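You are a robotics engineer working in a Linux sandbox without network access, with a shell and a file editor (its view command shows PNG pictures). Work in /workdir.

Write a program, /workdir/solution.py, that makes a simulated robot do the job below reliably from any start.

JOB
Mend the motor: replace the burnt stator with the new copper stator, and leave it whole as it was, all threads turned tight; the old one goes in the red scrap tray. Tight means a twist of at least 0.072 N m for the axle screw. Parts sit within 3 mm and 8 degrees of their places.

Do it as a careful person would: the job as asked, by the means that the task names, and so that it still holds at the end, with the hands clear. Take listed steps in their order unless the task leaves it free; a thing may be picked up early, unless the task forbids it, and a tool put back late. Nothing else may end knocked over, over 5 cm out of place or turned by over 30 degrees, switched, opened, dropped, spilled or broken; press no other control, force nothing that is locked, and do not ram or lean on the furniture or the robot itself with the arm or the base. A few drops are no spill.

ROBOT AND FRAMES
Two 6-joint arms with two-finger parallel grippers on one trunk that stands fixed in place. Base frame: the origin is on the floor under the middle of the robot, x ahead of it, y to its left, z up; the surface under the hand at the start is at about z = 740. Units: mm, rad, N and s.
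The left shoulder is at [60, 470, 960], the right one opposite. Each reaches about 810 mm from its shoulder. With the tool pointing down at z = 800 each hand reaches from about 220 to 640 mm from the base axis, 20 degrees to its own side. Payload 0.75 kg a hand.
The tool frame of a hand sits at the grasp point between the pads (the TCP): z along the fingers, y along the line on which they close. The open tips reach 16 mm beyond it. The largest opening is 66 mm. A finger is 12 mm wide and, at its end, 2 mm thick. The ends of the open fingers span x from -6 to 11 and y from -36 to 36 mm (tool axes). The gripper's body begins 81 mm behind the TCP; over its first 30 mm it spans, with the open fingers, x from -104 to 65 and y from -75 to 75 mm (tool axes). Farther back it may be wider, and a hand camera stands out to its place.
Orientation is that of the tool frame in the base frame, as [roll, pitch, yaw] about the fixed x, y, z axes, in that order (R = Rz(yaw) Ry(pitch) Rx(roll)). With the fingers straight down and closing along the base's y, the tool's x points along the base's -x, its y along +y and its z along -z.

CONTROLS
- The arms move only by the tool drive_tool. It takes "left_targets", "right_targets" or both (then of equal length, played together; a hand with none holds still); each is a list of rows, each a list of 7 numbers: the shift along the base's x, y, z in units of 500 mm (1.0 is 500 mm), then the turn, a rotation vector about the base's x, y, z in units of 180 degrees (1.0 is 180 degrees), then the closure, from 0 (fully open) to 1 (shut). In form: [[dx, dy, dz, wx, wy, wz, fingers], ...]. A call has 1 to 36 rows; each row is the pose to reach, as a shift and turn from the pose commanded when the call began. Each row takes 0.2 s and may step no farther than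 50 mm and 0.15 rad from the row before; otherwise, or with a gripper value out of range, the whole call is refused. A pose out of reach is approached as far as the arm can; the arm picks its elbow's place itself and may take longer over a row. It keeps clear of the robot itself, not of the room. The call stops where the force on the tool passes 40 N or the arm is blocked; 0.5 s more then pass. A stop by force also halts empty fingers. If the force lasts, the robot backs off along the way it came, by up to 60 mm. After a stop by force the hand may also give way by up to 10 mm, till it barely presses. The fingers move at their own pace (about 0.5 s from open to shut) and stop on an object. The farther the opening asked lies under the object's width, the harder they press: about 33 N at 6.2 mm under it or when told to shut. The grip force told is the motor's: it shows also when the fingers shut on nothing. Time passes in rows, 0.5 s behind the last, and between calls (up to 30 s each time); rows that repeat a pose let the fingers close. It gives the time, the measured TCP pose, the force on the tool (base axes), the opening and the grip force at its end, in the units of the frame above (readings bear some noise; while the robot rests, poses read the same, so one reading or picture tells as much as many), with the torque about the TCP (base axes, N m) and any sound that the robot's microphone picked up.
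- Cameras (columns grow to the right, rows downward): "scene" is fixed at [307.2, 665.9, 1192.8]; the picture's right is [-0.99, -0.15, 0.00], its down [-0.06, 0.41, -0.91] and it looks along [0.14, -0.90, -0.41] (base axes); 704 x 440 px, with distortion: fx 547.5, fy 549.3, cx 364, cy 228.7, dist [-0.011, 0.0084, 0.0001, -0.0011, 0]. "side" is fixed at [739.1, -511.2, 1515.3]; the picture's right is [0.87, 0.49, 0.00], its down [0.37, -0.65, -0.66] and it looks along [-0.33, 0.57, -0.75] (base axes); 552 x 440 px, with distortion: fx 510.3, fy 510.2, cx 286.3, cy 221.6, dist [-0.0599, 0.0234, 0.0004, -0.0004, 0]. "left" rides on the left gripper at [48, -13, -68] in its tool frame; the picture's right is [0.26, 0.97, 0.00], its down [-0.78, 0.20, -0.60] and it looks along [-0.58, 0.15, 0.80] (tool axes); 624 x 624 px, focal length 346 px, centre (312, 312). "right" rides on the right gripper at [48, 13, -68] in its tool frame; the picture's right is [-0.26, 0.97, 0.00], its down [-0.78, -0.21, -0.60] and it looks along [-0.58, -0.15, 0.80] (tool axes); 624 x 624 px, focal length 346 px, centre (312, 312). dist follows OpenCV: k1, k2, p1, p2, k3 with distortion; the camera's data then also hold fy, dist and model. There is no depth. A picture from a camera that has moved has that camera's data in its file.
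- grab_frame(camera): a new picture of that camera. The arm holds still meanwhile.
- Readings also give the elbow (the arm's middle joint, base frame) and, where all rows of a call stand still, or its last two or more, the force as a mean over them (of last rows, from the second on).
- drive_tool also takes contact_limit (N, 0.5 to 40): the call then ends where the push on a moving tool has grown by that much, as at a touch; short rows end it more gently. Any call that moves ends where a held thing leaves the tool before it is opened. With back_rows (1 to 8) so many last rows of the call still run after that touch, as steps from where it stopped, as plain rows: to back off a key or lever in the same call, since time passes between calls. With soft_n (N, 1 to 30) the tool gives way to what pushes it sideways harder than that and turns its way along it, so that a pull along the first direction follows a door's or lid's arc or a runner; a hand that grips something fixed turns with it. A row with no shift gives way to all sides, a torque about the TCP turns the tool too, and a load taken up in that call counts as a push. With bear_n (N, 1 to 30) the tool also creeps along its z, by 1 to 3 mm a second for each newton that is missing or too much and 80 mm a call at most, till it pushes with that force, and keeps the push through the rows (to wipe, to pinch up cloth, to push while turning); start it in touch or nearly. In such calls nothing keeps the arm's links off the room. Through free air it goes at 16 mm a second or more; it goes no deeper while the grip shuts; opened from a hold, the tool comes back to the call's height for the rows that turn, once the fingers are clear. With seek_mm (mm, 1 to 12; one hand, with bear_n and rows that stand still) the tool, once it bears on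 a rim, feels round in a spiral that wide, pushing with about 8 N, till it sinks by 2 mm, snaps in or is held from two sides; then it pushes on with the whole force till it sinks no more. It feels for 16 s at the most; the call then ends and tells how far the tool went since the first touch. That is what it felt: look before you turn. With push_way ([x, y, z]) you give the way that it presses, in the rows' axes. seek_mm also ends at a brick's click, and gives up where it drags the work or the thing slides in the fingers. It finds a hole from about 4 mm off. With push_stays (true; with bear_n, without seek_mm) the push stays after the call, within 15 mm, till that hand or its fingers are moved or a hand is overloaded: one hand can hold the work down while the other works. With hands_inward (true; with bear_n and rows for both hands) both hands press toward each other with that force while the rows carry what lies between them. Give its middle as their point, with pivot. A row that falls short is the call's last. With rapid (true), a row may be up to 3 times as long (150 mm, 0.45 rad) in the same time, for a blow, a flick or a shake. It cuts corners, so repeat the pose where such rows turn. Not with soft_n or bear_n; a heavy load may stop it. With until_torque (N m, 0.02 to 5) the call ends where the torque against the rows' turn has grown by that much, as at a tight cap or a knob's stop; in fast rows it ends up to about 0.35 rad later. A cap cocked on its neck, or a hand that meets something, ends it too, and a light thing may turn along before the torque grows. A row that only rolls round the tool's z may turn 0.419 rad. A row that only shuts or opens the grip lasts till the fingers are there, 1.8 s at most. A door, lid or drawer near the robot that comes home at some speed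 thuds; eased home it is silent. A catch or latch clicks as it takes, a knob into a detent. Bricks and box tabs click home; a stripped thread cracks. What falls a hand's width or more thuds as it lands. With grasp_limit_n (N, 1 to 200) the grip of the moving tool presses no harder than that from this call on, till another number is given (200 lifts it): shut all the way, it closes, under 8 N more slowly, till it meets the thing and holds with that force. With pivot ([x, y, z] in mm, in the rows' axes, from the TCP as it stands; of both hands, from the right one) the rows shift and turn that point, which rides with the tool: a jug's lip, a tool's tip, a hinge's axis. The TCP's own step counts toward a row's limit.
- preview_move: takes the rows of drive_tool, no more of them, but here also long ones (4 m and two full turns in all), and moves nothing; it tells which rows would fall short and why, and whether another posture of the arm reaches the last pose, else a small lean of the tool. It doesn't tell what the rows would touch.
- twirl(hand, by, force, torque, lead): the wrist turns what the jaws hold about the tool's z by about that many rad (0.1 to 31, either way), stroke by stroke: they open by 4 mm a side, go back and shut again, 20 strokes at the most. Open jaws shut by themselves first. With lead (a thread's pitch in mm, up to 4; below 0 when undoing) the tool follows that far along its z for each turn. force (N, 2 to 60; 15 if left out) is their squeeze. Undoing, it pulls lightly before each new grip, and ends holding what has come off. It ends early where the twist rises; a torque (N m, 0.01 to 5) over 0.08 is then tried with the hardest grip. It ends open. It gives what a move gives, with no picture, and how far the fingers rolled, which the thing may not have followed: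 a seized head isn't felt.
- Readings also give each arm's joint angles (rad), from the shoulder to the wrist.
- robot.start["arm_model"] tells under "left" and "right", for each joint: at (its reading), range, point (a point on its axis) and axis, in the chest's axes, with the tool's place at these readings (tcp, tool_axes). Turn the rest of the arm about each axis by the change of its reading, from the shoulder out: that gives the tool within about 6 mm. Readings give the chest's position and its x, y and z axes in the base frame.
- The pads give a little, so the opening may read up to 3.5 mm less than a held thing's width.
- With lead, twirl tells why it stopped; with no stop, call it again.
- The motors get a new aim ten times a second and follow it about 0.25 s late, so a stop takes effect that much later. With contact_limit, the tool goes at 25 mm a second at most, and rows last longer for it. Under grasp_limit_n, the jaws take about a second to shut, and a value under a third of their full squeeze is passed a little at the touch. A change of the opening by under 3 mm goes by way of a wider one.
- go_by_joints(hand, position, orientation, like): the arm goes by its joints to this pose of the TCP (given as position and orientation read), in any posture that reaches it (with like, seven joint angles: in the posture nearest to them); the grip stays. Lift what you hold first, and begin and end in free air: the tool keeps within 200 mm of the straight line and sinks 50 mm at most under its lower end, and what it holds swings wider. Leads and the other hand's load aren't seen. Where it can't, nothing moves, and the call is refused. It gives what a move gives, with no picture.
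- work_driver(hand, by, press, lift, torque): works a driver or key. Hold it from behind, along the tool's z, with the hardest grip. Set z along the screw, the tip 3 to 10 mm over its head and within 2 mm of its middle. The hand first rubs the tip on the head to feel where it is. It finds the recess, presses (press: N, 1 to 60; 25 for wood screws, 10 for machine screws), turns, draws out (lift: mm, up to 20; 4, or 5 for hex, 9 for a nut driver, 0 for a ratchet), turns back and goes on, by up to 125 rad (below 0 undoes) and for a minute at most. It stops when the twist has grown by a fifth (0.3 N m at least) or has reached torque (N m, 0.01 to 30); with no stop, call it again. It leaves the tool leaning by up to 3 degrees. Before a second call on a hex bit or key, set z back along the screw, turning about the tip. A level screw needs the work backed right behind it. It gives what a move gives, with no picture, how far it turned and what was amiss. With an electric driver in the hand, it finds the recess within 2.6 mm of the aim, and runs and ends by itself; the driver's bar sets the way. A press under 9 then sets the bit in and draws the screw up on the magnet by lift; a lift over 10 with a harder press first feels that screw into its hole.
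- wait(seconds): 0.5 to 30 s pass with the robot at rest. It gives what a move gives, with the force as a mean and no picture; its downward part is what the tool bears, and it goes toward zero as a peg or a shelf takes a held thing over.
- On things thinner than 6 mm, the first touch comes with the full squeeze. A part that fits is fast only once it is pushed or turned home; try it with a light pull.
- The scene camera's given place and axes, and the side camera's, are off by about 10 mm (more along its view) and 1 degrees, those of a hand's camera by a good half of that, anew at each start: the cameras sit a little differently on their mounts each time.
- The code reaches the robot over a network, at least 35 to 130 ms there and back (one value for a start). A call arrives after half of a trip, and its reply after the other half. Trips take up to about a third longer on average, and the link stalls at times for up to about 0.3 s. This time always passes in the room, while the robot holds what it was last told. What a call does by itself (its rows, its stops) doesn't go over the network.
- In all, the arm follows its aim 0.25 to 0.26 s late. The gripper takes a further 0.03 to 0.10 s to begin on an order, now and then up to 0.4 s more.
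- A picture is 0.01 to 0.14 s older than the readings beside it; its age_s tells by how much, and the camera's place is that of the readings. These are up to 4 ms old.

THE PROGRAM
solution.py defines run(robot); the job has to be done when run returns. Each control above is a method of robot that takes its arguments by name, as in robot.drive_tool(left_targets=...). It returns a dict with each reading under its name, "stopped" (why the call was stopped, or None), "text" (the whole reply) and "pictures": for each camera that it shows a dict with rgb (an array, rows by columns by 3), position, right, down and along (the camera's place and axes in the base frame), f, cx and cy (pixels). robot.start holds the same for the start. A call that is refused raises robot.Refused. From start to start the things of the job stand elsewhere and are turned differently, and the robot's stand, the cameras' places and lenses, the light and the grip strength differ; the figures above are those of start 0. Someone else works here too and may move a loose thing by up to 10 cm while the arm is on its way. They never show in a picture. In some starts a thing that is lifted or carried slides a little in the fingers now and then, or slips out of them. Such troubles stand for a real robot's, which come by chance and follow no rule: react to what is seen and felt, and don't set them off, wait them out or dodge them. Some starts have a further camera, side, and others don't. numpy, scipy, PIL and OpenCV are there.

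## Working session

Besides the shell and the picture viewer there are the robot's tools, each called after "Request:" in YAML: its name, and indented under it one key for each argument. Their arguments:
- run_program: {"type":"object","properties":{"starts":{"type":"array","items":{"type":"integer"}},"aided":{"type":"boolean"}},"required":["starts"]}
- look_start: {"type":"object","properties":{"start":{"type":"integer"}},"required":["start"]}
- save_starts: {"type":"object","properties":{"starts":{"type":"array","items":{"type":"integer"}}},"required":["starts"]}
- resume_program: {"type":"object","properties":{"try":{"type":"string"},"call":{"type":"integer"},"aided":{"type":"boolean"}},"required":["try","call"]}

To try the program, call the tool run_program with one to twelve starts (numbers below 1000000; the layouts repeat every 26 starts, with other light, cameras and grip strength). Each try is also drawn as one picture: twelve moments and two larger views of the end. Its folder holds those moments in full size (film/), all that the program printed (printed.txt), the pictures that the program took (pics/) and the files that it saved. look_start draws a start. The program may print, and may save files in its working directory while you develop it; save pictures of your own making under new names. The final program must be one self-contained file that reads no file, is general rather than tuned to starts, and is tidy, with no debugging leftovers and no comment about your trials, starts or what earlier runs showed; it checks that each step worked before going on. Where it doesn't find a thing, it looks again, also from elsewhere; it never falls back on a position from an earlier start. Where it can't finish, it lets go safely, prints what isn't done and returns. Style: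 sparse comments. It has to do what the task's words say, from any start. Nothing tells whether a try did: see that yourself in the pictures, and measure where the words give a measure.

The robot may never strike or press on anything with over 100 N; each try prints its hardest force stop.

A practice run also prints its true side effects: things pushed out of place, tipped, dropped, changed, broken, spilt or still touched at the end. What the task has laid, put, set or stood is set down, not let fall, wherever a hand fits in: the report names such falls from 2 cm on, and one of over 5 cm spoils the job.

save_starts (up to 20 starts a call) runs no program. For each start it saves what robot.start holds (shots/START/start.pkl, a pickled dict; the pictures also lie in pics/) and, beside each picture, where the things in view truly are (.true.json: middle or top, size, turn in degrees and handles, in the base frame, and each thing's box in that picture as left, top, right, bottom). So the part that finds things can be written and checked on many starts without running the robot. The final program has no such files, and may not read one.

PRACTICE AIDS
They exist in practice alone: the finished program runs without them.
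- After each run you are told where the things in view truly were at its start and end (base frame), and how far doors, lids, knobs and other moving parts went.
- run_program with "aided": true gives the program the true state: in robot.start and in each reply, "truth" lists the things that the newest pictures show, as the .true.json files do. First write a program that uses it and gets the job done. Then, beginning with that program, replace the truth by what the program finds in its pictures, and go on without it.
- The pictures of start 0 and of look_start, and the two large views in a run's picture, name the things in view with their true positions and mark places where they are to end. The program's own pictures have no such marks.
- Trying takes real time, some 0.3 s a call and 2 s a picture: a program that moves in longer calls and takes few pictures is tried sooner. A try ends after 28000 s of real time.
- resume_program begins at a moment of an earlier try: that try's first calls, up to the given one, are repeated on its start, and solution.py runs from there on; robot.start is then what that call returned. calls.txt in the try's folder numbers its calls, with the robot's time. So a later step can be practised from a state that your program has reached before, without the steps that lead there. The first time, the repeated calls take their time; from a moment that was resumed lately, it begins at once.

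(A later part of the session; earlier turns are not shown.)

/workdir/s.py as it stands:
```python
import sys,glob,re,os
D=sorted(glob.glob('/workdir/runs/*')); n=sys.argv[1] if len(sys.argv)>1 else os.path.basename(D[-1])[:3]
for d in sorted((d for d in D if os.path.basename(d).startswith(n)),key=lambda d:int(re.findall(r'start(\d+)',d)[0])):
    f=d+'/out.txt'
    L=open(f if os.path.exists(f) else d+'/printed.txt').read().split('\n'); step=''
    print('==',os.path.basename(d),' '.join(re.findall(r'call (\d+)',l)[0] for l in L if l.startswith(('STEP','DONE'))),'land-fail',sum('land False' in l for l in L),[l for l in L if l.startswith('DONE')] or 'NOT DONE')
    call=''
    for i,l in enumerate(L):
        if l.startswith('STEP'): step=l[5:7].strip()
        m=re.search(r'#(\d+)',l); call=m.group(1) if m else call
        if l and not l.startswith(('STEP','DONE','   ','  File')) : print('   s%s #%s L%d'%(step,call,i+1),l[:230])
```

Request:
run_program:
  starts: [18,19,20,21,22,27,32,29]
  aided: true

```text
start 18: the program ran to its end; ended at 455 s after 295 calls; force stops 0; side effects: none; picture: runs/042_start18/film.png
truly, at the start (base frame, mm): copper stator middle [451.0, -152.0, 754.0], turned 6.0 degrees; ball bearing middle [515.0, -200.0, 798.0], turned -90.0 degrees; rotor bell middle [515.0, -200.0, 792.0], turned -90.0 degrees; brass cup washer middle [515.0, -200.0, 812.0], turned -90.0 degrees; axle screw middle [515.0, -200.0, 811.0], turned -90.0 degrees; burnt stator middle [515.0, -200.0, 784.0], turned -90.0 degrees; scrap top [390.0, 112.0, 744.0], turned -96.0 degrees; red scrap tray middle [390.0, 112.0, 756.0], turned -96.0 degrees; stator holder middle [530.0, 15.0, 749.0], turned -90.0 degrees; yellow screwdriver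 middle [414.0, -449.0, 824.0], turned -52.0 degrees; screwdriver holder middle [401.0, -434.0, 768.0], turned -52.0 degrees
truly, at the end (base frame, mm): copper stator middle [451.0, -152.0, 754.0], turned 6.0 degrees; ball bearing middle [425.0, -288.0, 745.0], turned -89.0 degrees; rotor bell middle [520.0, -324.0, 756.0], turned -91.0 degrees; brass cup washer middle [520.0, -324.0, 776.0], turned -91.0 degrees; axle screw middle [520.0, -324.0, 774.0], turned 16.0 degrees; burnt stator middle [515.0, -200.0, 784.0], turned -89.0 degrees; scrap top [390.0, 112.0, 744.0], turned -96.0 degrees; yellow screwdriver middle [414.0, -449.0, 824.0], turned -52.0 degrees; screwdriver holder middle [401.0, -434.0, 768.0], turned -52.0 degrees; red scrap tray middle [390.0, 112.0, 756.0], turned -96.0 degrees; motor leaflet middle [717.0, -217.0, 873.0], turned -86.0 degrees

start 19: the program ran to its end; ended at 220 s after 130 calls; force stops 0; side effects: none; picture: runs/042_start19/film.png
truly, at the start (base frame, mm): copper stator middle [549.0, -135.0, 749.0], turned 111.0 degrees; ball bearing middle [465.0, -100.0, 798.0], turned -90.0 degrees; rotor bell middle [465.0, -100.0, 792.0], turned -90.0 degrees; brass cup washer middle [465.0, -100.0, 812.0], turned -90.0 degrees; axle screw middle [465.0, -100.0, 811.0], turned -90.0 degrees; burnt stator middle [465.0, -100.0, 784.0], turned -90.0 degrees; scrap top [351.0, 99.0, 744.0], turned -78.0 degrees; red scrap tray middle [351.0, 99.0, 756.0], turned -78.0 degrees; yellow screwdriver middle [480.0, -301.0, 824.0], turned -75.0 degrees; stator holder middle [480.0, 115.0, 749.0], turned -90.0 degrees; screwdriver holder middle [475.0, -281.0, 768.0], turned -75.0 degrees; motor leaflet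 middle [750.0, -175.0, 873.0], turned -105.0 degrees
truly, at the end (base frame, mm): copper stator middle [549.0, -135.0, 749.0], turned 111.0 degrees; ball bearing middle [465.0, -100.0, 798.0], turned -90.0 degrees; rotor bell middle [465.0, -101.0, 799.0], turned -87.0 degrees; brass cup washer middle [463.0, -101.0, 820.0], turned -88.0 degrees; axle screw middle [464.0, -101.0, 821.0], turned 34.0 degrees; burnt stator middle [465.0, -100.0, 784.0], turned -90.0 degrees; scrap top [351.0, 99.0, 744.0], turned -78.0 degrees; yellow screwdriver middle [480.0, -301.0, 824.0], turned -75.0 degrees; screwdriver holder middle [475.0, -281.0, 768.0], turned -75.0 degrees; red scrap tray middle [351.0, 99.0, 756.0], turned -78.0 degrees; stator holder middle [480.0, 115.0, 749.0], turned -90.0 degrees; motor leaflet middle [750.0, -175.0, 873.0], turned -105.0 degrees

start 20: the program ran to its end; ended at 488 s after 351 calls; force stops 0; side effects: none; picture: runs/042_start20/film.png
truly, at the start (base frame, mm): copper stator middle [370.0, -54.0, 757.0], turned -50.0 degrees; ball bearing middle [465.0, -200.0, 798.0], turned -90.0 degrees; rotor bell middle [465.0, -200.0, 792.0], turned -90.0 degrees; brass cup washer middle [465.0, -200.0, 812.0], turned -90.0 degrees; axle screw middle [465.0, -200.0, 811.0], turned -90.0 degrees; burnt stator middle [465.0, -200.0, 784.0], turned -90.0 degrees; scrap top [369.0, 118.0, 744.0], turned -72.0 degrees; yellow screwdriver middle [517.0, -445.0, 824.0], turned -50.0 degrees; red scrap tray middle [369.0, 118.0, 756.0], turned -72.0 degrees; screwdriver holder middle [504.0, -430.0, 768.0], turned -50.0 degrees; stator holder middle [381.0, -92.0, 749.0], turned -56.0 degrees; motor leaflet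 middle [692.0, -116.0, 873.0], turned -86.0 degrees
truly, at the end (base frame, mm): copper stator middle [370.0, -54.0, 757.0], turned -50.0 degrees; ball bearing middle [470.0, -312.0, 745.0], turned -88.0 degrees; rotor bell middle [351.0, -206.0, 756.0], turned -89.0 degrees; brass cup washer middle [351.0, -205.0, 776.0], turned -90.0 degrees; axle screw middle [351.0, -205.0, 774.0], turned 35.0 degrees; burnt stator middle [465.0, -200.0, 784.0], turned -89.0 degrees; scrap top [369.0, 118.0, 744.0], turned -72.0 degrees; red scrap tray middle [369.0, 118.0, 756.0], turned -72.0 degrees; yellow screwdriver middle [517.0, -445.0, 824.0], turned -50.0 degrees; stator holder middle [381.0, -92.0, 749.0], turned -56.0 degrees; screwdriver holder middle [504.0, -430.0, 768.0], turned -50.0 degrees; motor leaflet middle [692.0, -116.0, 873.0], turned -86.0 degrees

start 21: the program ran to its end; ended at 421 s after 297 calls; force stops 0; side effects: none; picture: runs/042_start21/film.png
truly, at the start (base frame, mm): copper stator middle [519.0, -136.0, 749.0], turned 5.0 degrees; ball bearing middle [415.0, -50.0, 798.0], turned -90.0 degrees; rotor bell middle [415.0, -50.0, 792.0], turned -90.0 degrees; brass cup washer middle [415.0, -50.0, 812.0], turned -90.0 degrees; axle screw middle [415.0, -50.0, 811.0], turned -90.0 degrees; burnt stator middle [415.0, -50.0, 784.0], turned -90.0 degrees; scrap top [318.0, 127.0, 744.0], turned -94.0 degrees; yellow screwdriver middle [410.0, -349.0, 824.0], turned -120.0 degrees; red scrap tray middle [318.0, 127.0, 756.0], turned -94.0 degrees; stator holder middle [430.0, 165.0, 749.0], turned -90.0 degrees; screwdriver holder middle [420.0, -331.0, 768.0], turned -120.0 degrees; motor leaflet middle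 [708.0, 43.0, 873.0], turned -76.0 degrees
truly, at the end (base frame, mm): copper stator middle [415.0, -50.0, 784.0], turned -30.0 degrees; ball bearing middle [415.0, -50.0, 798.0], turned -92.0 degrees; rotor bell middle [416.0, -50.0, 792.0], turned -90.0 degrees; brass cup washer middle [416.0, -50.0, 812.0], turned -90.0 degrees; axle screw middle [415.0, -50.0, 816.0], turned 25.0 degrees; burnt stator middle [322.0, 115.0, 752.0], turned -91.0 degrees; scrap top [318.0, 127.0, 744.0], turned -94.0 degrees; red scrap tray middle [318.0, 127.0, 756.0], turned -94.0 degrees; stator holder middle [430.0, 165.0, 749.0], turned -90.0 degrees; motor leaflet middle [708.0, 43.0, 873.0], turned -76.0 degrees; yellow screwdriver middle [410.0, -349.0, 824.0], turned -120.0 degrees; screwdriver holder middle [420.0, -331.0, 768.0], turned -120.0 degrees

start 22: the program ran to its end; ended at 475 s after 343 calls; force stops 0; side effects: none; picture: runs/042_start22/film.png
truly, at the start (base frame, mm): copper stator middle [549.0, -42.0, 749.0], turned 8.0 degrees; ball bearing middle [515.0, -150.0, 798.0], turned -90.0 degrees; rotor bell middle [515.0, -150.0, 792.0], turned -90.0 degrees; brass cup washer middle [515.0, -150.0, 812.0], turned -90.0 degrees; axle screw middle [515.0, -150.0, 811.0], turned -90.0 degrees; burnt stator middle [515.0, -150.0, 784.0], turned -90.0 degrees; scrap top [370.0, 38.0, 744.0], turned -110.0 degrees; yellow screwdriver middle [541.0, -361.0, 824.0], turned -68.0 degrees; red scrap tray middle [370.0, 38.0, 756.0], turned -110.0 degrees; screwdriver holder middle [533.0, -343.0, 768.0], turned -68.0 degrees; stator holder middle [530.0, 65.0, 749.0], turned -90.0 degrees; motor leaflet middle [809.0,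 -215.0, 873.0], turned -92.0 degrees
truly, at the end (base frame, mm): copper stator middle [515.0, -150.0, 784.0], turned 0.0 degrees; ball bearing middle [515.0, -150.0, 798.0], turned -97.0 degrees; rotor bell middle [515.0, -150.0, 792.0], turned -89.0 degrees; brass cup washer middle [516.0, -150.0, 812.0], turned -89.0 degrees; axle screw middle [513.0, -150.0, 820.0], turned 35.0 degrees; burnt stator middle [368.0, 25.0, 752.0], turned 58.0 degrees; scrap top [370.0, 38.0, 744.0], turned -110.0 degrees; yellow screwdriver middle [541.0, -361.0, 824.0], turned -68.0 degrees; screwdriver holder middle [533.0, -343.0, 768.0], turned -68.0 degrees; stator holder middle [530.0, 65.0, 749.0], turned -90.0 degrees; red scrap tray middle [370.0, 38.0, 756.0], turned -110.0 degrees; motor leaflet middle [809.0, -215.0, 873.0], turned -92.0 degrees

start 27: the program ran to its end; ended at 332 s after 245 calls; force stops 0; side effects: none; picture: runs/042_start27/film.png
truly, at the start (base frame, mm): copper stator middle [356.0, -189.0, 749.0], turned 160.0 degrees; rotor bell middle [465.0, -150.0, 792.0], turned -90.0 degrees; brass cup washer middle [465.0, -150.0, 812.0], turned -90.0 degrees; axle screw middle [465.0, -150.0, 811.0], turned -90.0 degrees; scrap top [340.0, 75.0, 744.0], turned -105.0 degrees; yellow screwdriver middle [381.0, -322.0, 824.0], turned -113.0 degrees; red scrap tray middle [340.0, 75.0, 756.0], turned -105.0 degrees; stator holder middle [480.0, 65.0, 749.0], turned -90.0 degrees; screwdriver holder middle [389.0, -303.0, 768.0], turned -113.0 degrees; motor leaflet middle [764.0, -214.0, 873.0], turned -79.0 degrees
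truly, at the end (base frame, mm): copper stator middle [465.0, -150.0, 784.0], turned 121.0 degrees; ball bearing middle [465.0, -150.0, 798.0], turned 31.0 degrees; rotor bell middle [465.0, -149.0, 792.0], turned -90.0 degrees; brass cup washer middle [465.0, -149.0, 812.0], turned -90.0 degrees; axle screw middle [465.0, -150.0, 816.0], turned 40.0 degrees; burnt stator middle [336.0, 62.0, 752.0], turned -90.0 degrees; scrap top [340.0, 75.0, 744.0], turned -105.0 degrees; yellow screwdriver middle [381.0, -322.0, 824.0], turned -113.0 degrees; screwdriver holder middle [389.0, -303.0, 768.0], turned -113.0 degrees; stator holder middle [480.0, 65.0, 749.0], turned -90.0 degrees; red scrap tray middle [340.0, 75.0, 756.0], turned -105.0 degrees; motor leaflet middle [764.0, -214.0, 873.0], turned -79.0 degrees

start 32: the program ran to its end; ended at 292 s after 201 calls; force stops 0; side effects: none; picture: runs/042_start32/film.png
truly, at the start (base frame, mm): copper stator middle [540.0, -235.0, 749.0], turned 57.0 degrees; ball bearing middle [515.0, -100.0, 798.0], turned -90.0 degrees; rotor bell middle [515.0, -100.0, 792.0], turned -90.0 degrees; brass cup washer middle [515.0, -100.0, 812.0], turned -90.0 degrees; axle screw middle [515.0, -100.0, 811.0], turned -90.0 degrees; burnt stator middle [515.0, -100.0, 784.0], turned -90.0 degrees; scrap top [412.0, 165.0, 744.0], turned -80.0 degrees; red scrap tray middle [412.0, 165.0, 756.0], turned -80.0 degrees; stator holder middle [530.0, 115.0, 749.0], turned -90.0 degrees; yellow screwdriver middle [605.0, -389.0, 824.0], turned -66.0 degrees
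truly, at the end (base frame, mm): copper stator middle [540.0, -235.0, 749.0], turned 57.0 degrees; ball bearing middle [457.0, -110.0, 745.0], turned -54.0 degrees; rotor bell middle [400.0, -104.0, 756.0], turned -85.0 degrees; brass cup washer middle [400.0, -104.0, 776.0], turned -88.0 degrees; axle screw middle [400.0, -104.0, 774.0], turned 46.0 degrees; burnt stator middle [515.0, -100.0, 784.0], turned -90.0 degrees; scrap top [412.0, 165.0, 744.0], turned -80.0 degrees; yellow screwdriver middle [605.0, -389.0, 824.0], turned -66.0 degrees; screwdriver holder middle [597.0, -371.0, 768.0], turned -66.0 degrees; motor leaflet middle [773.0, -152.0, 873.0], turned -89.0 degrees; red scrap tray middle [412.0, 165.0, 756.0], turned -80.0 degrees; stator holder middle [530.0, 115.0, 749.0], turned -90.0 degrees

start 29: the program ran to its end; ended at 217 s after 130 calls; force stops 0; side effects: none; picture: runs/042_start29/film.png
truly, at the start (base frame, mm): copper stator middle [378.0, -125.0, 759.0], turned 11.0 degrees; ball bearing middle [415.0, -150.0, 798.0], turned -90.0 degrees; rotor bell middle [415.0, -150.0, 792.0], turned -90.0 degrees; brass cup washer middle [415.0, -150.0, 812.0], turned -90.0 degrees; axle screw middle [415.0, -150.0, 811.0], turned -90.0 degrees; burnt stator middle [415.0, -150.0, 784.0], turned -90.0 degrees; scrap top [321.0, -13.0, 744.0], turned -86.0 degrees; yellow screwdriver middle [366.0, -374.0, 824.0], turned -128.0 degrees; red scrap tray middle [321.0, -13.0, 756.0], turned -86.0 degrees; stator holder middle [430.0, 65.0, 749.0], turned -90.0 degrees; screwdriver holder middle [379.0, -358.0, 768.0], turned -128.0 degrees; motor leaflet middle [674.0, -211.0, 873.0], turned -97.0 degrees
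truly, at the end (base frame, mm): copper stator middle [378.0, -125.0, 759.0], turned 11.0 degrees; ball bearing middle [415.0, -150.0, 798.0], turned -90.0 degrees; rotor bell middle [414.0, -151.0, 799.0], turned -89.0 degrees; brass cup washer middle [411.0, -158.0, 819.0], turned -89.0 degrees; axle screw middle [411.0, -158.0, 820.0], turned 25.0 degrees; burnt stator middle [415.0, -150.0, 784.0], turned -90.0 degrees; scrap top [321.0, -13.0, 744.0], turned -86.0 degrees; red scrap tray middle [321.0, -13.0, 756.0], turned -86.0 degrees; yellow screwdriver middle [366.0, -374.0, 824.0], turned -128.0 degrees; stator holder middle [430.0, 65.0, 749.0], turned -90.0 degrees; screwdriver holder middle [379.0, -358.0, 768.0], turned -128.0 degrees; motor leaflet middle [674.0, -211.0, 873.0], turned -97.0 degrees
```

```bash
cd /workdir; python3 s.py | grep -v "HUNT\|Traceback" | cut -c1-190 | head -90
```

```text
== 042_start18 0 34 37 91 142 163 land-fail 0 NOT DONE
   s3 #100 L96 SLIP rotor bell from [ -0.   2. 106.] -> TRUE [ 0.  0. 42.] y-88 t0 (0) TRUE [ 0.  0. 62.] y-88 t0 (0) TRUE [ 0.  0. 66.] y19 t0 (0)
   s3 #100 L97 the rotor bell slipped out of the fingers; trying again
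   s3 #125 L114 SLIP rotor bell from [ 1.  1. 67.] -> TRUE [ 0.  0. 42.] y-88 t0 (0) TRUE [ 0.  1. 62.] y-88 t0 (0) TRUE [ 0.  0. 66.] y19 t0 (0)
   s5 #171 L154 SLIP burnt stator from [ 2.  1. 58.] -> TRUE [ 0.  0. 34.] y-89 t0 (0)
   s5 #171 L155 the burnt stator slipped out of the fingers; trying again
   s5 #201 L183 the burnt stator is not where it was; trying again
   s5 #225 L207 the burnt stator is not where it was; trying again
   s5 #248 L234 the burnt stator is not where it was; trying again
   s5 #272 L260 the burnt stator is not where it was; trying again
   s5 #295 L298 <run_path>.Lost: the burnt stator is not where it was
== 042_start19 0 34 37 94 119 land-fail 0 NOT DONE
   s3 #108 L96   #108 197s drive_tool {} stopped in row 1 (right hand): the held thing left the tool; the commanded pose is now the measured one []
   s3 #108 L97 the rotor bell slipped out of the fingers; trying again
   s4 #119 L105 the right hand can't get at the bearing; trying again
   s4 #119 L107 the right hand can't get at the bearing; trying again
   s4 #119 L109 the right hand can't get at the bearing; trying again
   s4 #119 L111 the right hand can't get at the bearing; trying again
   s4 #119 L113 the right hand can't get at the bearing; trying again
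   s4 #119 L126 <run_path>.Trouble: the right hand can't get at the bearing
== 042_start20 0 34 37 88 133 154 land-fail 0 NOT DONE
   s3 #96 L92 SLIP rotor bell from [ 1.  0. 80.] -> TRUE [ 0.  0. 42.] y-90 t0 (0) TRUE [ 0.  0. 62.] y-90 t0 (0) TRUE [ 0.  0. 66.] y34 t0 (0)
   s3 #96 L93 the rotor bell slipped out of the fingers; trying again
   s5 #163 L144 SLIP burnt stator from [ 2.  1. 73.] -> TRUE [ 0.  0. 34.] y-89 t0 (0)
   s5 #163 L145 the burnt stator slipped out of the fingers; trying again
   s5 #207 L177 can't find the burnt stator; trying again
   s5 #243 L206 can't find the burnt stator; trying again
   s5 #279 L235 can't find the burnt stator; trying again
   s5 #315 L266 can't find the burnt stator; trying again
   s5 #351 L309 <run_path>.Trouble: can't find the burnt stator
== 042_start21 0 34 37 102 127 154 180 242 269 297 land-fail 0 ['DONE call 297, 420 s, real 613 s, cpu 53 s, 219 MB']
   s4 #137 L118 SLIP bearing from [-38. -93. 100.] -> TRUE [-25. -95.  -5.] y-90 t0 (0)
   s4 #137 L119 the bearing slipped out of the fingers; trying again
   s5 #163 L135 SLIP burnt stator from [ 1.  2. 51.] -> TRUE [ 0.  0. 34.] y-89 t0 (0)
   s6 #200 L161 SLIP copper stator from [-2.  4. 97.] -> TRUE [ 95. -70.  -1.] y4 t0 (0)
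   s6 #200 L162 the copper stator slipped out of the fingers; trying again
== 042_start22 0 34 37 103 127 153 227 284 308 343 land-fail 0 ['DONE call 343, 475 s, real 735 s, cpu 53 s, 213 MB']
   s5 #163 L137 SLIP burnt stator from [ 0. -2. 99.] -> TRUE [-33. -91.   4.] y86 t162 (0)
   s5 #163 L138 the burnt stator slipped out of the fingers; trying again
   s5 #181 L148 the burnt stator is not where it was; trying again
   s5 #195 L162 SLIP burnt stator from [-30. -89.  32.] -> TRUE [-31. -94.   5.] y88 t161 (0)
   s5 #195 L163 the burnt stator slipped out of the fingers; trying again
== 042_start27 0 34 38 84 109 133 157 189 217 245 land-fail 0 ['DONE call 245, 332 s, real 512 s, cpu 48 s, 219 MB']
   s3 #93 L93 SLIP rotor bell from [ 2. -0. 68.] -> TRUE [ 0.  0. 42.] y-90 t0 (0) TRUE [ 0.  0. 62.] y-90 t0 (0) TRUE [ 0.  0. 66.] y40 t0 (0)
   s4 #117 L117 SLIP bearing from [ 22. -52.  97.] -> TRUE [  1. -35.   5.] y92 t180 (0)
   s4 #117 L118 the bearing slipped out of the fingers; trying again
== 042_start29 0 37 40 91 119 land-fail 0 NOT DONE
   s3 #99 L96 SLIP rotor bell from [ -0.  -1. 109.] -> TRUE [-1. -1. 49.] y-89 t10 (0) TRUE [-4. -8. 69.] y-89 t10 (0) TRUE [-4. -8. 70.] y25 t26 (0)
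   s3 #99 L97 the rotor bell slipped out of the fingers; trying again
   s4 #119 L107 the right hand can't get at the bearing; trying again
   s4 #119 L109 the right hand can't get at the bearing; trying again
   s4 #119 L111 the right hand can't get at the bearing; trying again
   s4 #119 L113 the right hand can't get at the bearing; trying again
   s4 #119 L115 the right hand can't get at the bearing; trying again
   s4 #119 L128 <run_path>.Trouble: the right hand can't get at the bearing
== 042_start32 0 34 37 102 128 153 land-fail 0 NOT DONE
   s3 #111 L97 SLIP rotor bell from [ 0.  0. 68.] -> TRUE [ 0.  0. 42.] y-90 t0 (0) TRUE [ 0.  0. 62.] y-91 t0 (0) TRUE [ 0.  0. 66.] y42 t0 (0)
   s4 #136 L121 SLIP bearing from [-52.  40.  93.] -> TRUE [-58. -10.  -5.] y-54 t180 (0)
   s4 #136 L122 the bearing slipped out of the fingers; trying again
   s5 #164 L141 SLIP burnt stator from [ 0.  1. 95.] -> TRUE [ 0.  0. 34.] y-90 t0 (0)
   s5 #164 L142 the burnt stator slipped out of the fingers; trying again
   s5 #193 L162 the right hand can't get at the burnt stator; trying again
   s5 #193 L166 the right hand can't get at the burnt stator; trying again
   s5 #193 L170 the right hand can't get at the burnt stator; trying again
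   s5 #193 L174 the right hand can't get at the burnt stator; trying again
   s5 #193 L189 <run_path>.Trouble: the right hand can't get at the burnt stator
```

```bash
cd /workdir && ls && wc -l src/*.py && cat b.sh && cat src/a_geom.py src/b_edges.py
```

```text
__pycache__
b.sh
dbg.py
dev
e21.py
m.png
m1.png
main.py
mont.py
o.sh
old
pics
runs
s.py
shots
solution.py
src
start0
summ.py
x_common.py
  116 src/a_geom.py
  266 src/b_edges.py
  263 src/c_arm.py
  245 src/d_things.py
   97 src/e_bench.py
  286 src/f_hands.py
  288 src/g_job.py
 1561 total
#!/bin/bash
# b.sh [python lines appended to the debug build]; b.sh final -> the plain program
cd /workdir
if [ "$1" = final ]; then cat src/*.py main.py > solution.py; else cat src/*.py dbg.py > solution.py; [ -f "$1" ] && cat "$1" >> solution.py || echo "$1" >> solution.py; fi
python3 -m py_compile solution.py; python3 -m pyflakes solution.py 2>/dev/null
"""Replace the burnt stator of the lift motor: strip the axle, swap the stator, rebuild, tighten."""
import copy
from functools import lru_cache

import cv2
import numpy as np
from scipy.ndimage import gaussian_filter1d
from scipy.spatial.transform import Rotation

UP = np.array([0., 0., 1.])
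DOWN = np.diag([-1., 1., -1.])
JOINTS = [0, 1, 3, 4, 5, 6]


class Trouble(Exception):
    pass


def vec(*v):
    return np.array(v, float)


def norm(v):
    return float(np.linalg.norm(v))


def unit(v):
    return v / (np.linalg.norm(v, axis=-1, keepdims=True) + 1e-12)


def rot(v):
    return Rotation.from_rotvec(v).as_matrix()


def rotvec(R):
    return Rotation.from_matrix(R).as_rotvec()


def spin(angle):
    return rot([0, 0, angle])


def orthonormal(R):
    u, _, v = np.linalg.svd(R)
    return u @ v


def between(a, b):
    """The least turn that takes direction a to b."""
    axis = np.cross(a, b)
    return unit(axis) * np.arctan2(norm(axis), a @ b)


def tilt(R):
    return float(np.arccos(np.clip(abs(R[2, 2]), 0, 1)))


def levelled(R):
    return rot(between(R[:, 2], UP * np.sign(R[2, 2]))) @ R


def azimuth(v):
    return float(np.arctan2(v[1], v[0]))


def wrap(a, period=2 * np.pi):
    return (a + period / 2) % period - period / 2


def facing(yaw, lean=0.):
    """Tool axes with the fingers down, the camera looking toward yaw and the tips swung that way by lean."""
    return spin(yaw) @ rot([0, -lean, 0]) @ DOWN


class Chain:
    def __init__(self, model, chest):
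        self.at = np.array(model['at'])[JOINTS]
        self.limits = np.array(model['range'])[JOINTS]
        self.points = np.array(model['point'])[JOINTS] + chest
        self.axes = unit(np.array(model['axis'])[JOINTS])
        self.tcp = np.array(model['tcp']) + chest
        self.R = orthonormal(np.array(model['tool_axes']).T)
        self.shoulder = self.points[1]
        upper, self.forearm = self.points[2] - self.shoulder, norm(self.points[4] - self.points[2])
        self.span = norm(upper) + self.forearm
        self.hand = norm(self.tcp - self.points[4])
        lowest = rot(self.axes[1] * (self.limits[1, 1] - self.at[1])) @ upper
        self.lowest_elbow = norm(lowest[:2]), lowest[2]

    def forward(self, q):
        R, t, axes, points = np.eye(3), np.zeros(3), [], []
        turns = Rotation.from_rotvec(self.axes * (q - self.at)[:, None]).as_matrix()
        for axis, point, Q in zip(self.axes, self.points, turns):
            axes.append(R @ axis)
            points.append(R @ point + t)
            t = t + R @ (point - Q @ point)
            R = R @ Q
        p = R @ self.tcp + t
        return p, R @ self.R, np.vstack([np.cross(axes, p - np.array(points)).T, np.transpose(axes)])

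    def inverse(self, p, R, q):
        q = np.array(q, float)
        for _ in range(40):
            p0, R0, J = self.forward(q)
            step = np.linalg.lstsq(J, np.r_[p - p0, rotvec(R @ R0.T)], rcond=None)[0]
            q += step / max(1, np.abs(step).max() / .3)
            q[2] = max(q[2], .3)
            if np.abs(step).max() < 1e-6:
                break
        return q

    def slack(self, p, R):
        """How much farther the wrist could go from the shoulder at this tool pose."""
        wrist, (elbow_r, elbow_z) = p - self.hand * R[..., 2] - self.shoulder, self.lowest_elbow
        r, z = np.linalg.norm(wrist[..., :2], axis=-1), wrist[..., 2]
        return np.where(z * elbow_r > r * elbow_z, self.span - np.hypot(r, z), self.forearm - np.hypot(r - elbow_r, z - elbow_z))


# Hue and its spread, then ranges of saturation and value, once the table's colour has been brought to TEAL.
TEAL = vec(90, 143, 143)
COLOURS = {'table': (180, 13, (.24, .52), (45, 400)), 'blue': (211, 16, (.6, 1), (35, 400)),
           'red': (357, 13, (.45, 1), (30, 400)), 'copper': (24, 14, (.35, 1), (60, 400)),
           'yellow': (48, 12, (.5, 1), (70, 400)), 'dark': (0, 180, (0, .6), (0, 58)),
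           'black': (0, 180, (0, 1), (-1, 36))}


def disc(radius):
    return cv2.getStructuringElement(cv2.MORPH_ELLIPSE, (2 * radius + 1,) * 2)


def white_balance(picture):
    rgb = np.asarray(picture['rgb'])[..., :3].astype(np.float32)
    h, s, v = cv2.split(cv2.cvtColor(rgb, cv2.COLOR_RGB2HSV))
    table = (np.abs(h - 180) < 28) & (s > .2) & (s < .6) & (v > 50)
    return TEAL / np.median(rgb[table], 0) if table.mean() > .05 else np.ones(3)


def sample(image, p):
    p = np.asarray(p, np.float32)
    flat = p.reshape(-1, p.shape[-2], 2)
    out = cv2.remap(image, flat[..., 0], flat[..., 1], cv2.INTER_LINEAR, borderMode=cv2.BORDER_REPLICATE)
    return out.reshape(p.shape[:-1] + image.shape[2:])


class Shot:
    """A picture with the place (t) and axes (R) of its camera; covered marks what the hand hides."""

    def __init__(self, picture, R=None, t=None, balance=1.):
        self.image = (np.asarray(picture['rgb'])[..., :3] * balance).astype(np.float32)
        self.f = vec(picture['f'], picture.get('fy', picture['f']))
        self.c = vec(picture['cx'], picture['cy']) - .5
        self.R = orthonormal(np.stack([picture[k] for k in ('right', 'down', 'along')], 1)) if R is None else R
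        self.t = np.array(picture['position'], float) if t is None else t
        self.covered = np.zeros(self.image.shape[:2], np.uint8)

    def redrawn(self, image):
        shot = copy.copy(self)
        shot.image = image
        return shot

    def greyness(self):
        """The picture as bare metal shows in it: light and even, whatever the shading."""
        return self.redrawn(np.dstack([255 * self.image.min(2) / (self.image.max(2) + 20), .2 * self.image.mean(2)]))

    def project(self, P):
        X = (P - self.t) @ self.R
        return X[..., :2] / np.maximum(X[..., 2:], 1) * self.f + self.c

    def ray(self, p):
        u = (np.asarray(p, float) - self.c) / self.f
        return np.concatenate([u, np.ones_like(u[..., :1])], -1) @ self.R.T

    def drop(self, p, z):
        d = self.ray(p)
        return self.t + d * ((z - self.t[2]) / np.minimum(d[..., 2:], -1e-3))

    def sees(self, p, margin=5):
        h, w = self.covered.shape
        i = np.clip(np.rint(p), 0, [w - 1, h - 1]).astype(int)
        return (p > margin).all(-1) & (p < [w - margin, h - margin]).all(-1) & (self.covered[i[..., 1], i[..., 0]] == 0)

    @lru_cache(2)
    def coloured(self, name):
        h, s, v = cv2.split(cv2.cvtColor(cv2.GaussianBlur(self.image, (0, 0), .8), cv2.COLOR_RGB2HSV))
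        hue, spread, saturation, value = COLOURS[name]
        mask = (np.abs(wrap(h - hue, 360)) <= spread) & (s >= saturation[0]) & (s <= saturation[1])
        return (mask & (v > value[0]) & (v < value[1]) & (self.covered == 0)).astype(np.float32)

    def share(self, name, P, unseen=0.):
        """How many of the points in view have this colour, as a share."""
        p = self.project(P)
        seen = self.sees(p)
        return float(sample(self.coloured(name), p)[seen].mean()) if seen.sum() > len(p) / 4 else unseen

    def blobs(self, name, z, join=3):
        """Patches of a colour, as places on the plane at z with their areas in square mm."""
        mask = cv2.morphologyEx(self.coloured(name), cv2.MORPH_CLOSE, disc(join)).astype(np.uint8)
        for contour in cv2.findContours(mask, cv2.RETR_EXTERNAL, cv2.CHAIN_APPROX_NONE)[0]:
            if len(contour) > 16 and (unit(self.ray(contour[:, 0]))[:, 2] < -.35).all():
                hull = self.drop(cv2.convexHull(contour)[:, 0], z)[:, :2].astype(np.float32)
                m = cv2.moments(hull)
                if m['m00'] > 20:
                    yield vec(m['m10'] / m['m00'], m['m01'] / m['m00'], z), m['m00'], hull

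    def across(self, P, T):
        """Image points and outward normals of edge points P that run anticlockwise along T."""
        p = self.project(P)
        d = unit(self.project(P + .01 * T) - p)
        return p, np.stack([-d[..., 1], d[..., 0]], -1)

    @lru_cache(1)
    def slopes(self):
        g = cv2.GaussianBlur(np.sqrt(self.image + 8), (0, 0), 1.3)
        return [cv2.Sobel(g, cv2.CV_32F, a, 1 - a, scale=.125) for a in (1, 0)]

    def contrast(self, p, n):
        gx, gy = self.slopes()
        return np.linalg.norm(sample(gx, p) * n[..., :1] + sample(gy, p) * n[..., 1:], axis=-1)

    def edges(self, p, n, reach):
        """Offset along n and strength of the sharpest edge near each p."""
        s = np.arange(-reach - 3, reach + 3.01, .5)
        profile = sample(self.image, p[:, None] + s[:, None] * n[:, None])
        d = 2 * np.linalg.norm(gaussian_filter1d(profile, 1.6, axis=1, order=1), axis=2)
        peak = (d[:, 6:-6] >= d[:, 5:-7]) & (d[:, 6:-6] >= d[:, 7:-5])
        rank = np.where(peak, np.sqrt(d[:, 6:-6]) / (1 + .5 * (s[6:-6] / reach) ** 2), 0)
        i, k = np.arange(len(p)), rank.argmax(1) + 6
        bend = np.minimum(d[i, k - 1] - 2 * d[i, k] + d[i, k + 1], -1e-6)
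        return s[k] + np.clip(.25 * (d[i, k - 1] - d[i, k + 1]) / bend, -.5, .5), d[i, k] * peak.any(1)


class Fit:
    def __init__(self, R, t, share, count, information):
        self.R, self.t, self.share, self.count, self.information = R, t, share, count, information


def fit_outline(shot, outline, R, t, prior, reaches=(4, 2.5, 1.5, 1.5), centre=None):
    """Pose (R, t) that lays outline(camera place in the thing's frame) on the picture's edges.

    prior holds the standard deviations of shift and turn about centre (the first guess if left out)."""
    R0, t0 = (R, t) if centre is None else centre
    stiff = np.diag(1 / np.asarray(prior, float) ** 2) if np.ndim(prior) == 1 else prior
    share, count, information = 0., 0, np.zeros((6, 6))
    for reach in reaches:
        P, T = outline((shot.t - t) @ R)
        p, n = shot.across(P @ R.T + t, T @ R.T)
        seen = shot.sees(p)
        if seen.sum() < 8:
            return Fit(R, t, 0., 0, np.zeros((6, 6)))
        P, p, n = P[seen], p[seen], n[seen]
        offset, strength = shot.edges(p, n, reach)
        goal, found = p + offset[:, None] * n, strength > 2
        for scale in (reach / 2, reach / 3, reach / 4, reach / 4):
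            W = P @ R.T + t
            X = (W - shot.t) @ shot.R
            e = ((X[:, :2] / X[:, 2:] * shot.f + shot.c - goal) * n).sum(1)
            m = n * shot.f / X[:, 2:]
            g = np.c_[m, -(m * X[:, :2]).sum(1) / X[:, 2]] @ shot.R.T
            A = np.c_[g, np.cross(W - t, g)]
            weight = found / (1 + (e / scale) ** 2) ** 1.5 * min(1, 25 / len(e)) / scale ** 2
            information = A.T @ (A * weight[:, None])
            x = -np.linalg.solve(information + stiff, A.T @ (weight * e) + stiff @ np.r_[t - t0, rotvec(R @ R0.T)])
            R, t = rot(x[3:]) @ R, t + x[:3]
        good = found & (np.abs(e) < .9)
        share, count = good.mean(), int(good.sum())
    return Fit(R, t, share, count, information)


def best_shift(shot, outline, R, t, shifts):
    """Of the given shifts of a thing, the one that shows most contrast along its outline."""
    P, T = outline((shot.t - t) @ R)
    every = max(1, len(P) // 90)
    p, n = shot.across((P[::every] @ R.T + t)[None] + shifts[:, None], (T[::every] @ R.T)[None])
    seen = shot.sees(p)
    score = (np.tanh(shot.contrast(p, n) / .5) * seen).sum(1) / (seen.sum(1) + .15 * p.shape[1])
    return t + shifts[score.argmax()], score.max()


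def grid(half, step):
    axes = [np.arange(-np.floor(h / step), np.floor(h / step) + .5) * step for h in half]
    return np.stack(np.meshgrid(*axes, indexing='ij'), -1).reshape(-1, len(half))


def ring(radius, z, count=72):
    a = np.linspace(0, 2 * np.pi, count, endpoint=False)
    return np.c_[radius * np.cos(a), radius * np.sin(a), z + 0 * a], np.c_[-np.sin(a), np.cos(a), 0 * a]


def frame(a, b, z, count=30):
    corners = np.array([[a, -b, z], [a, b, z], [-a, b, z], [-a, -b, z]])
    sides = np.roll(corners, -1, 0) - corners
    P = corners[:, None] + np.linspace(.04, .96, count)[:, None] * sides[:, None]
    return P.reshape(-1, 3), np.repeat(unit(sides), count, 0)


def segment(a, b, count=3):
    a, b = vec(*a), vec(*b)
    return np.linspace(a, b, count), np.tile(unit(b - a), (count, 1))


def around(P, count):
    return np.vstack([np.asarray(P, float) @ spin(2 * np.pi * i / count).T for i in range(count)])


def repeated(edge, count):
    return around(edge[0], count), around(edge[1], count)


def turned_away(edge, eye):
    """Edge points whose side wall the eye can't see, so that they lie on the silhouette."""
    P, T = edge
    return (np.cross(T, UP) * (eye - P)).sum(1) < 0


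def behind(P, eye, radius, low, high, axis=(0, 0)):
    """Points that an upright cylinder hides from an eye above them."""
    start = np.maximum(low, P[:, 2])
    slant = (eye - P)[:, :2] / np.maximum(eye[2] - P[:, 2:], 1)
    a = P[:, :2] - axis + slant * (start - P[:, 2])[:, None]
    d = slant * (high - start)[:, None]
    s = np.clip(-(a * d).sum(1) / ((d * d).sum(1) + 1e-9), 0, 1)
    return (start < high) & (np.linalg.norm(a + s[:, None] * d, axis=1) < radius)


def only(edge, keep):
    return edge[0][keep], edge[1][keep]


def far_side(edge, eye):
    return only(edge, turned_away(edge, eye))


def near_side(edge, eye):
    return only(edge, ~turned_away(edge, eye))


def unhidden(edge, eye, *cylinder):
    return only(edge, ~behind(edge[0], eye, *cylinder))


def joined(*edges):
    return np.vstack([e[0] for e in edges]), np.vstack([e[1] for e in edges])


# The three straight edges of a fingertip, in tool axes from its pad's plane.
FINGER = np.array([[[10.5, 7.36, 4.], [8.1, 2.01, 16.15]],
                   [[8.1, 0., 16.15], [-1.6, -.13, 15.84]],
                   [[-1.6, -.13, 15.84], [-5.9, 1.08, 4.05]]])
TIP = 16.


def finger_outline(width):
    edges = []
    for side in (-1, 1):
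        for (a, b), s in zip(FINGER, (np.linspace(-.8, .9, 24), np.linspace(.15, .85, 8), np.linspace(.1, 1.8, 24))):
            P = (a + s[:, None] * (b - a) + [0, width / 2, 0]) * [1, side, 1]
            edges.append((P, np.tile(unit(b - a) * [side, 1, side], (len(s), 1))))
    return joined(*edges)


def find_mount(picture, R, t, width):
    """Place of a hand camera in its tool frame, from the outline of the dark fingers."""
    shot, outline = Shot(picture, R, t), finger_outline(width)
    light = cv2.GaussianBlur(np.log(shot.image.max(2) + 10), (0, 0), 2)
    shifts = (grid((13, 13, 18), 1.5) * [1, 1, 1.5]) @ R.T
    p, n = shot.across(outline[0][None, ::2] + shifts[:, None], outline[1][None, ::2])
    score = np.clip(sample(light, p + 5 * n) - sample(light, p - 5 * n), -1, 1).mean(1)
    fit = fit_outline(shot, lambda eye: outline, np.eye(3), shifts[score.argmax()], [30] * 3 + [.03] * 3, (7, 4, 2, 1.5, 1.5))
    return fit.R.T @ R, fit.R.T @ (t - fit.t), fit.share


def cover(shot, P):
    hull = cv2.convexHull(np.rint(shot.project(P)).astype(np.int32))
    cv2.fillConvexPoly(shot.covered, hull, 1)
    cv2.polylines(shot.covered, [hull], True, 1, 9)


def cover_fingers(shot, p, R, width):
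    a, b, c = FINGER
    corners = np.array([a[1], b[0], b[1], c[0] + 5.2 * (c[1] - c[0]), a[1] + 5.2 * (a[0] - a[1]), [24, 30, -44]])
    for side in (-1, 1):
        cover(shot, ((corners + [0, width / 2, 0]) * [1, side, 1]) @ R.T + p)
```

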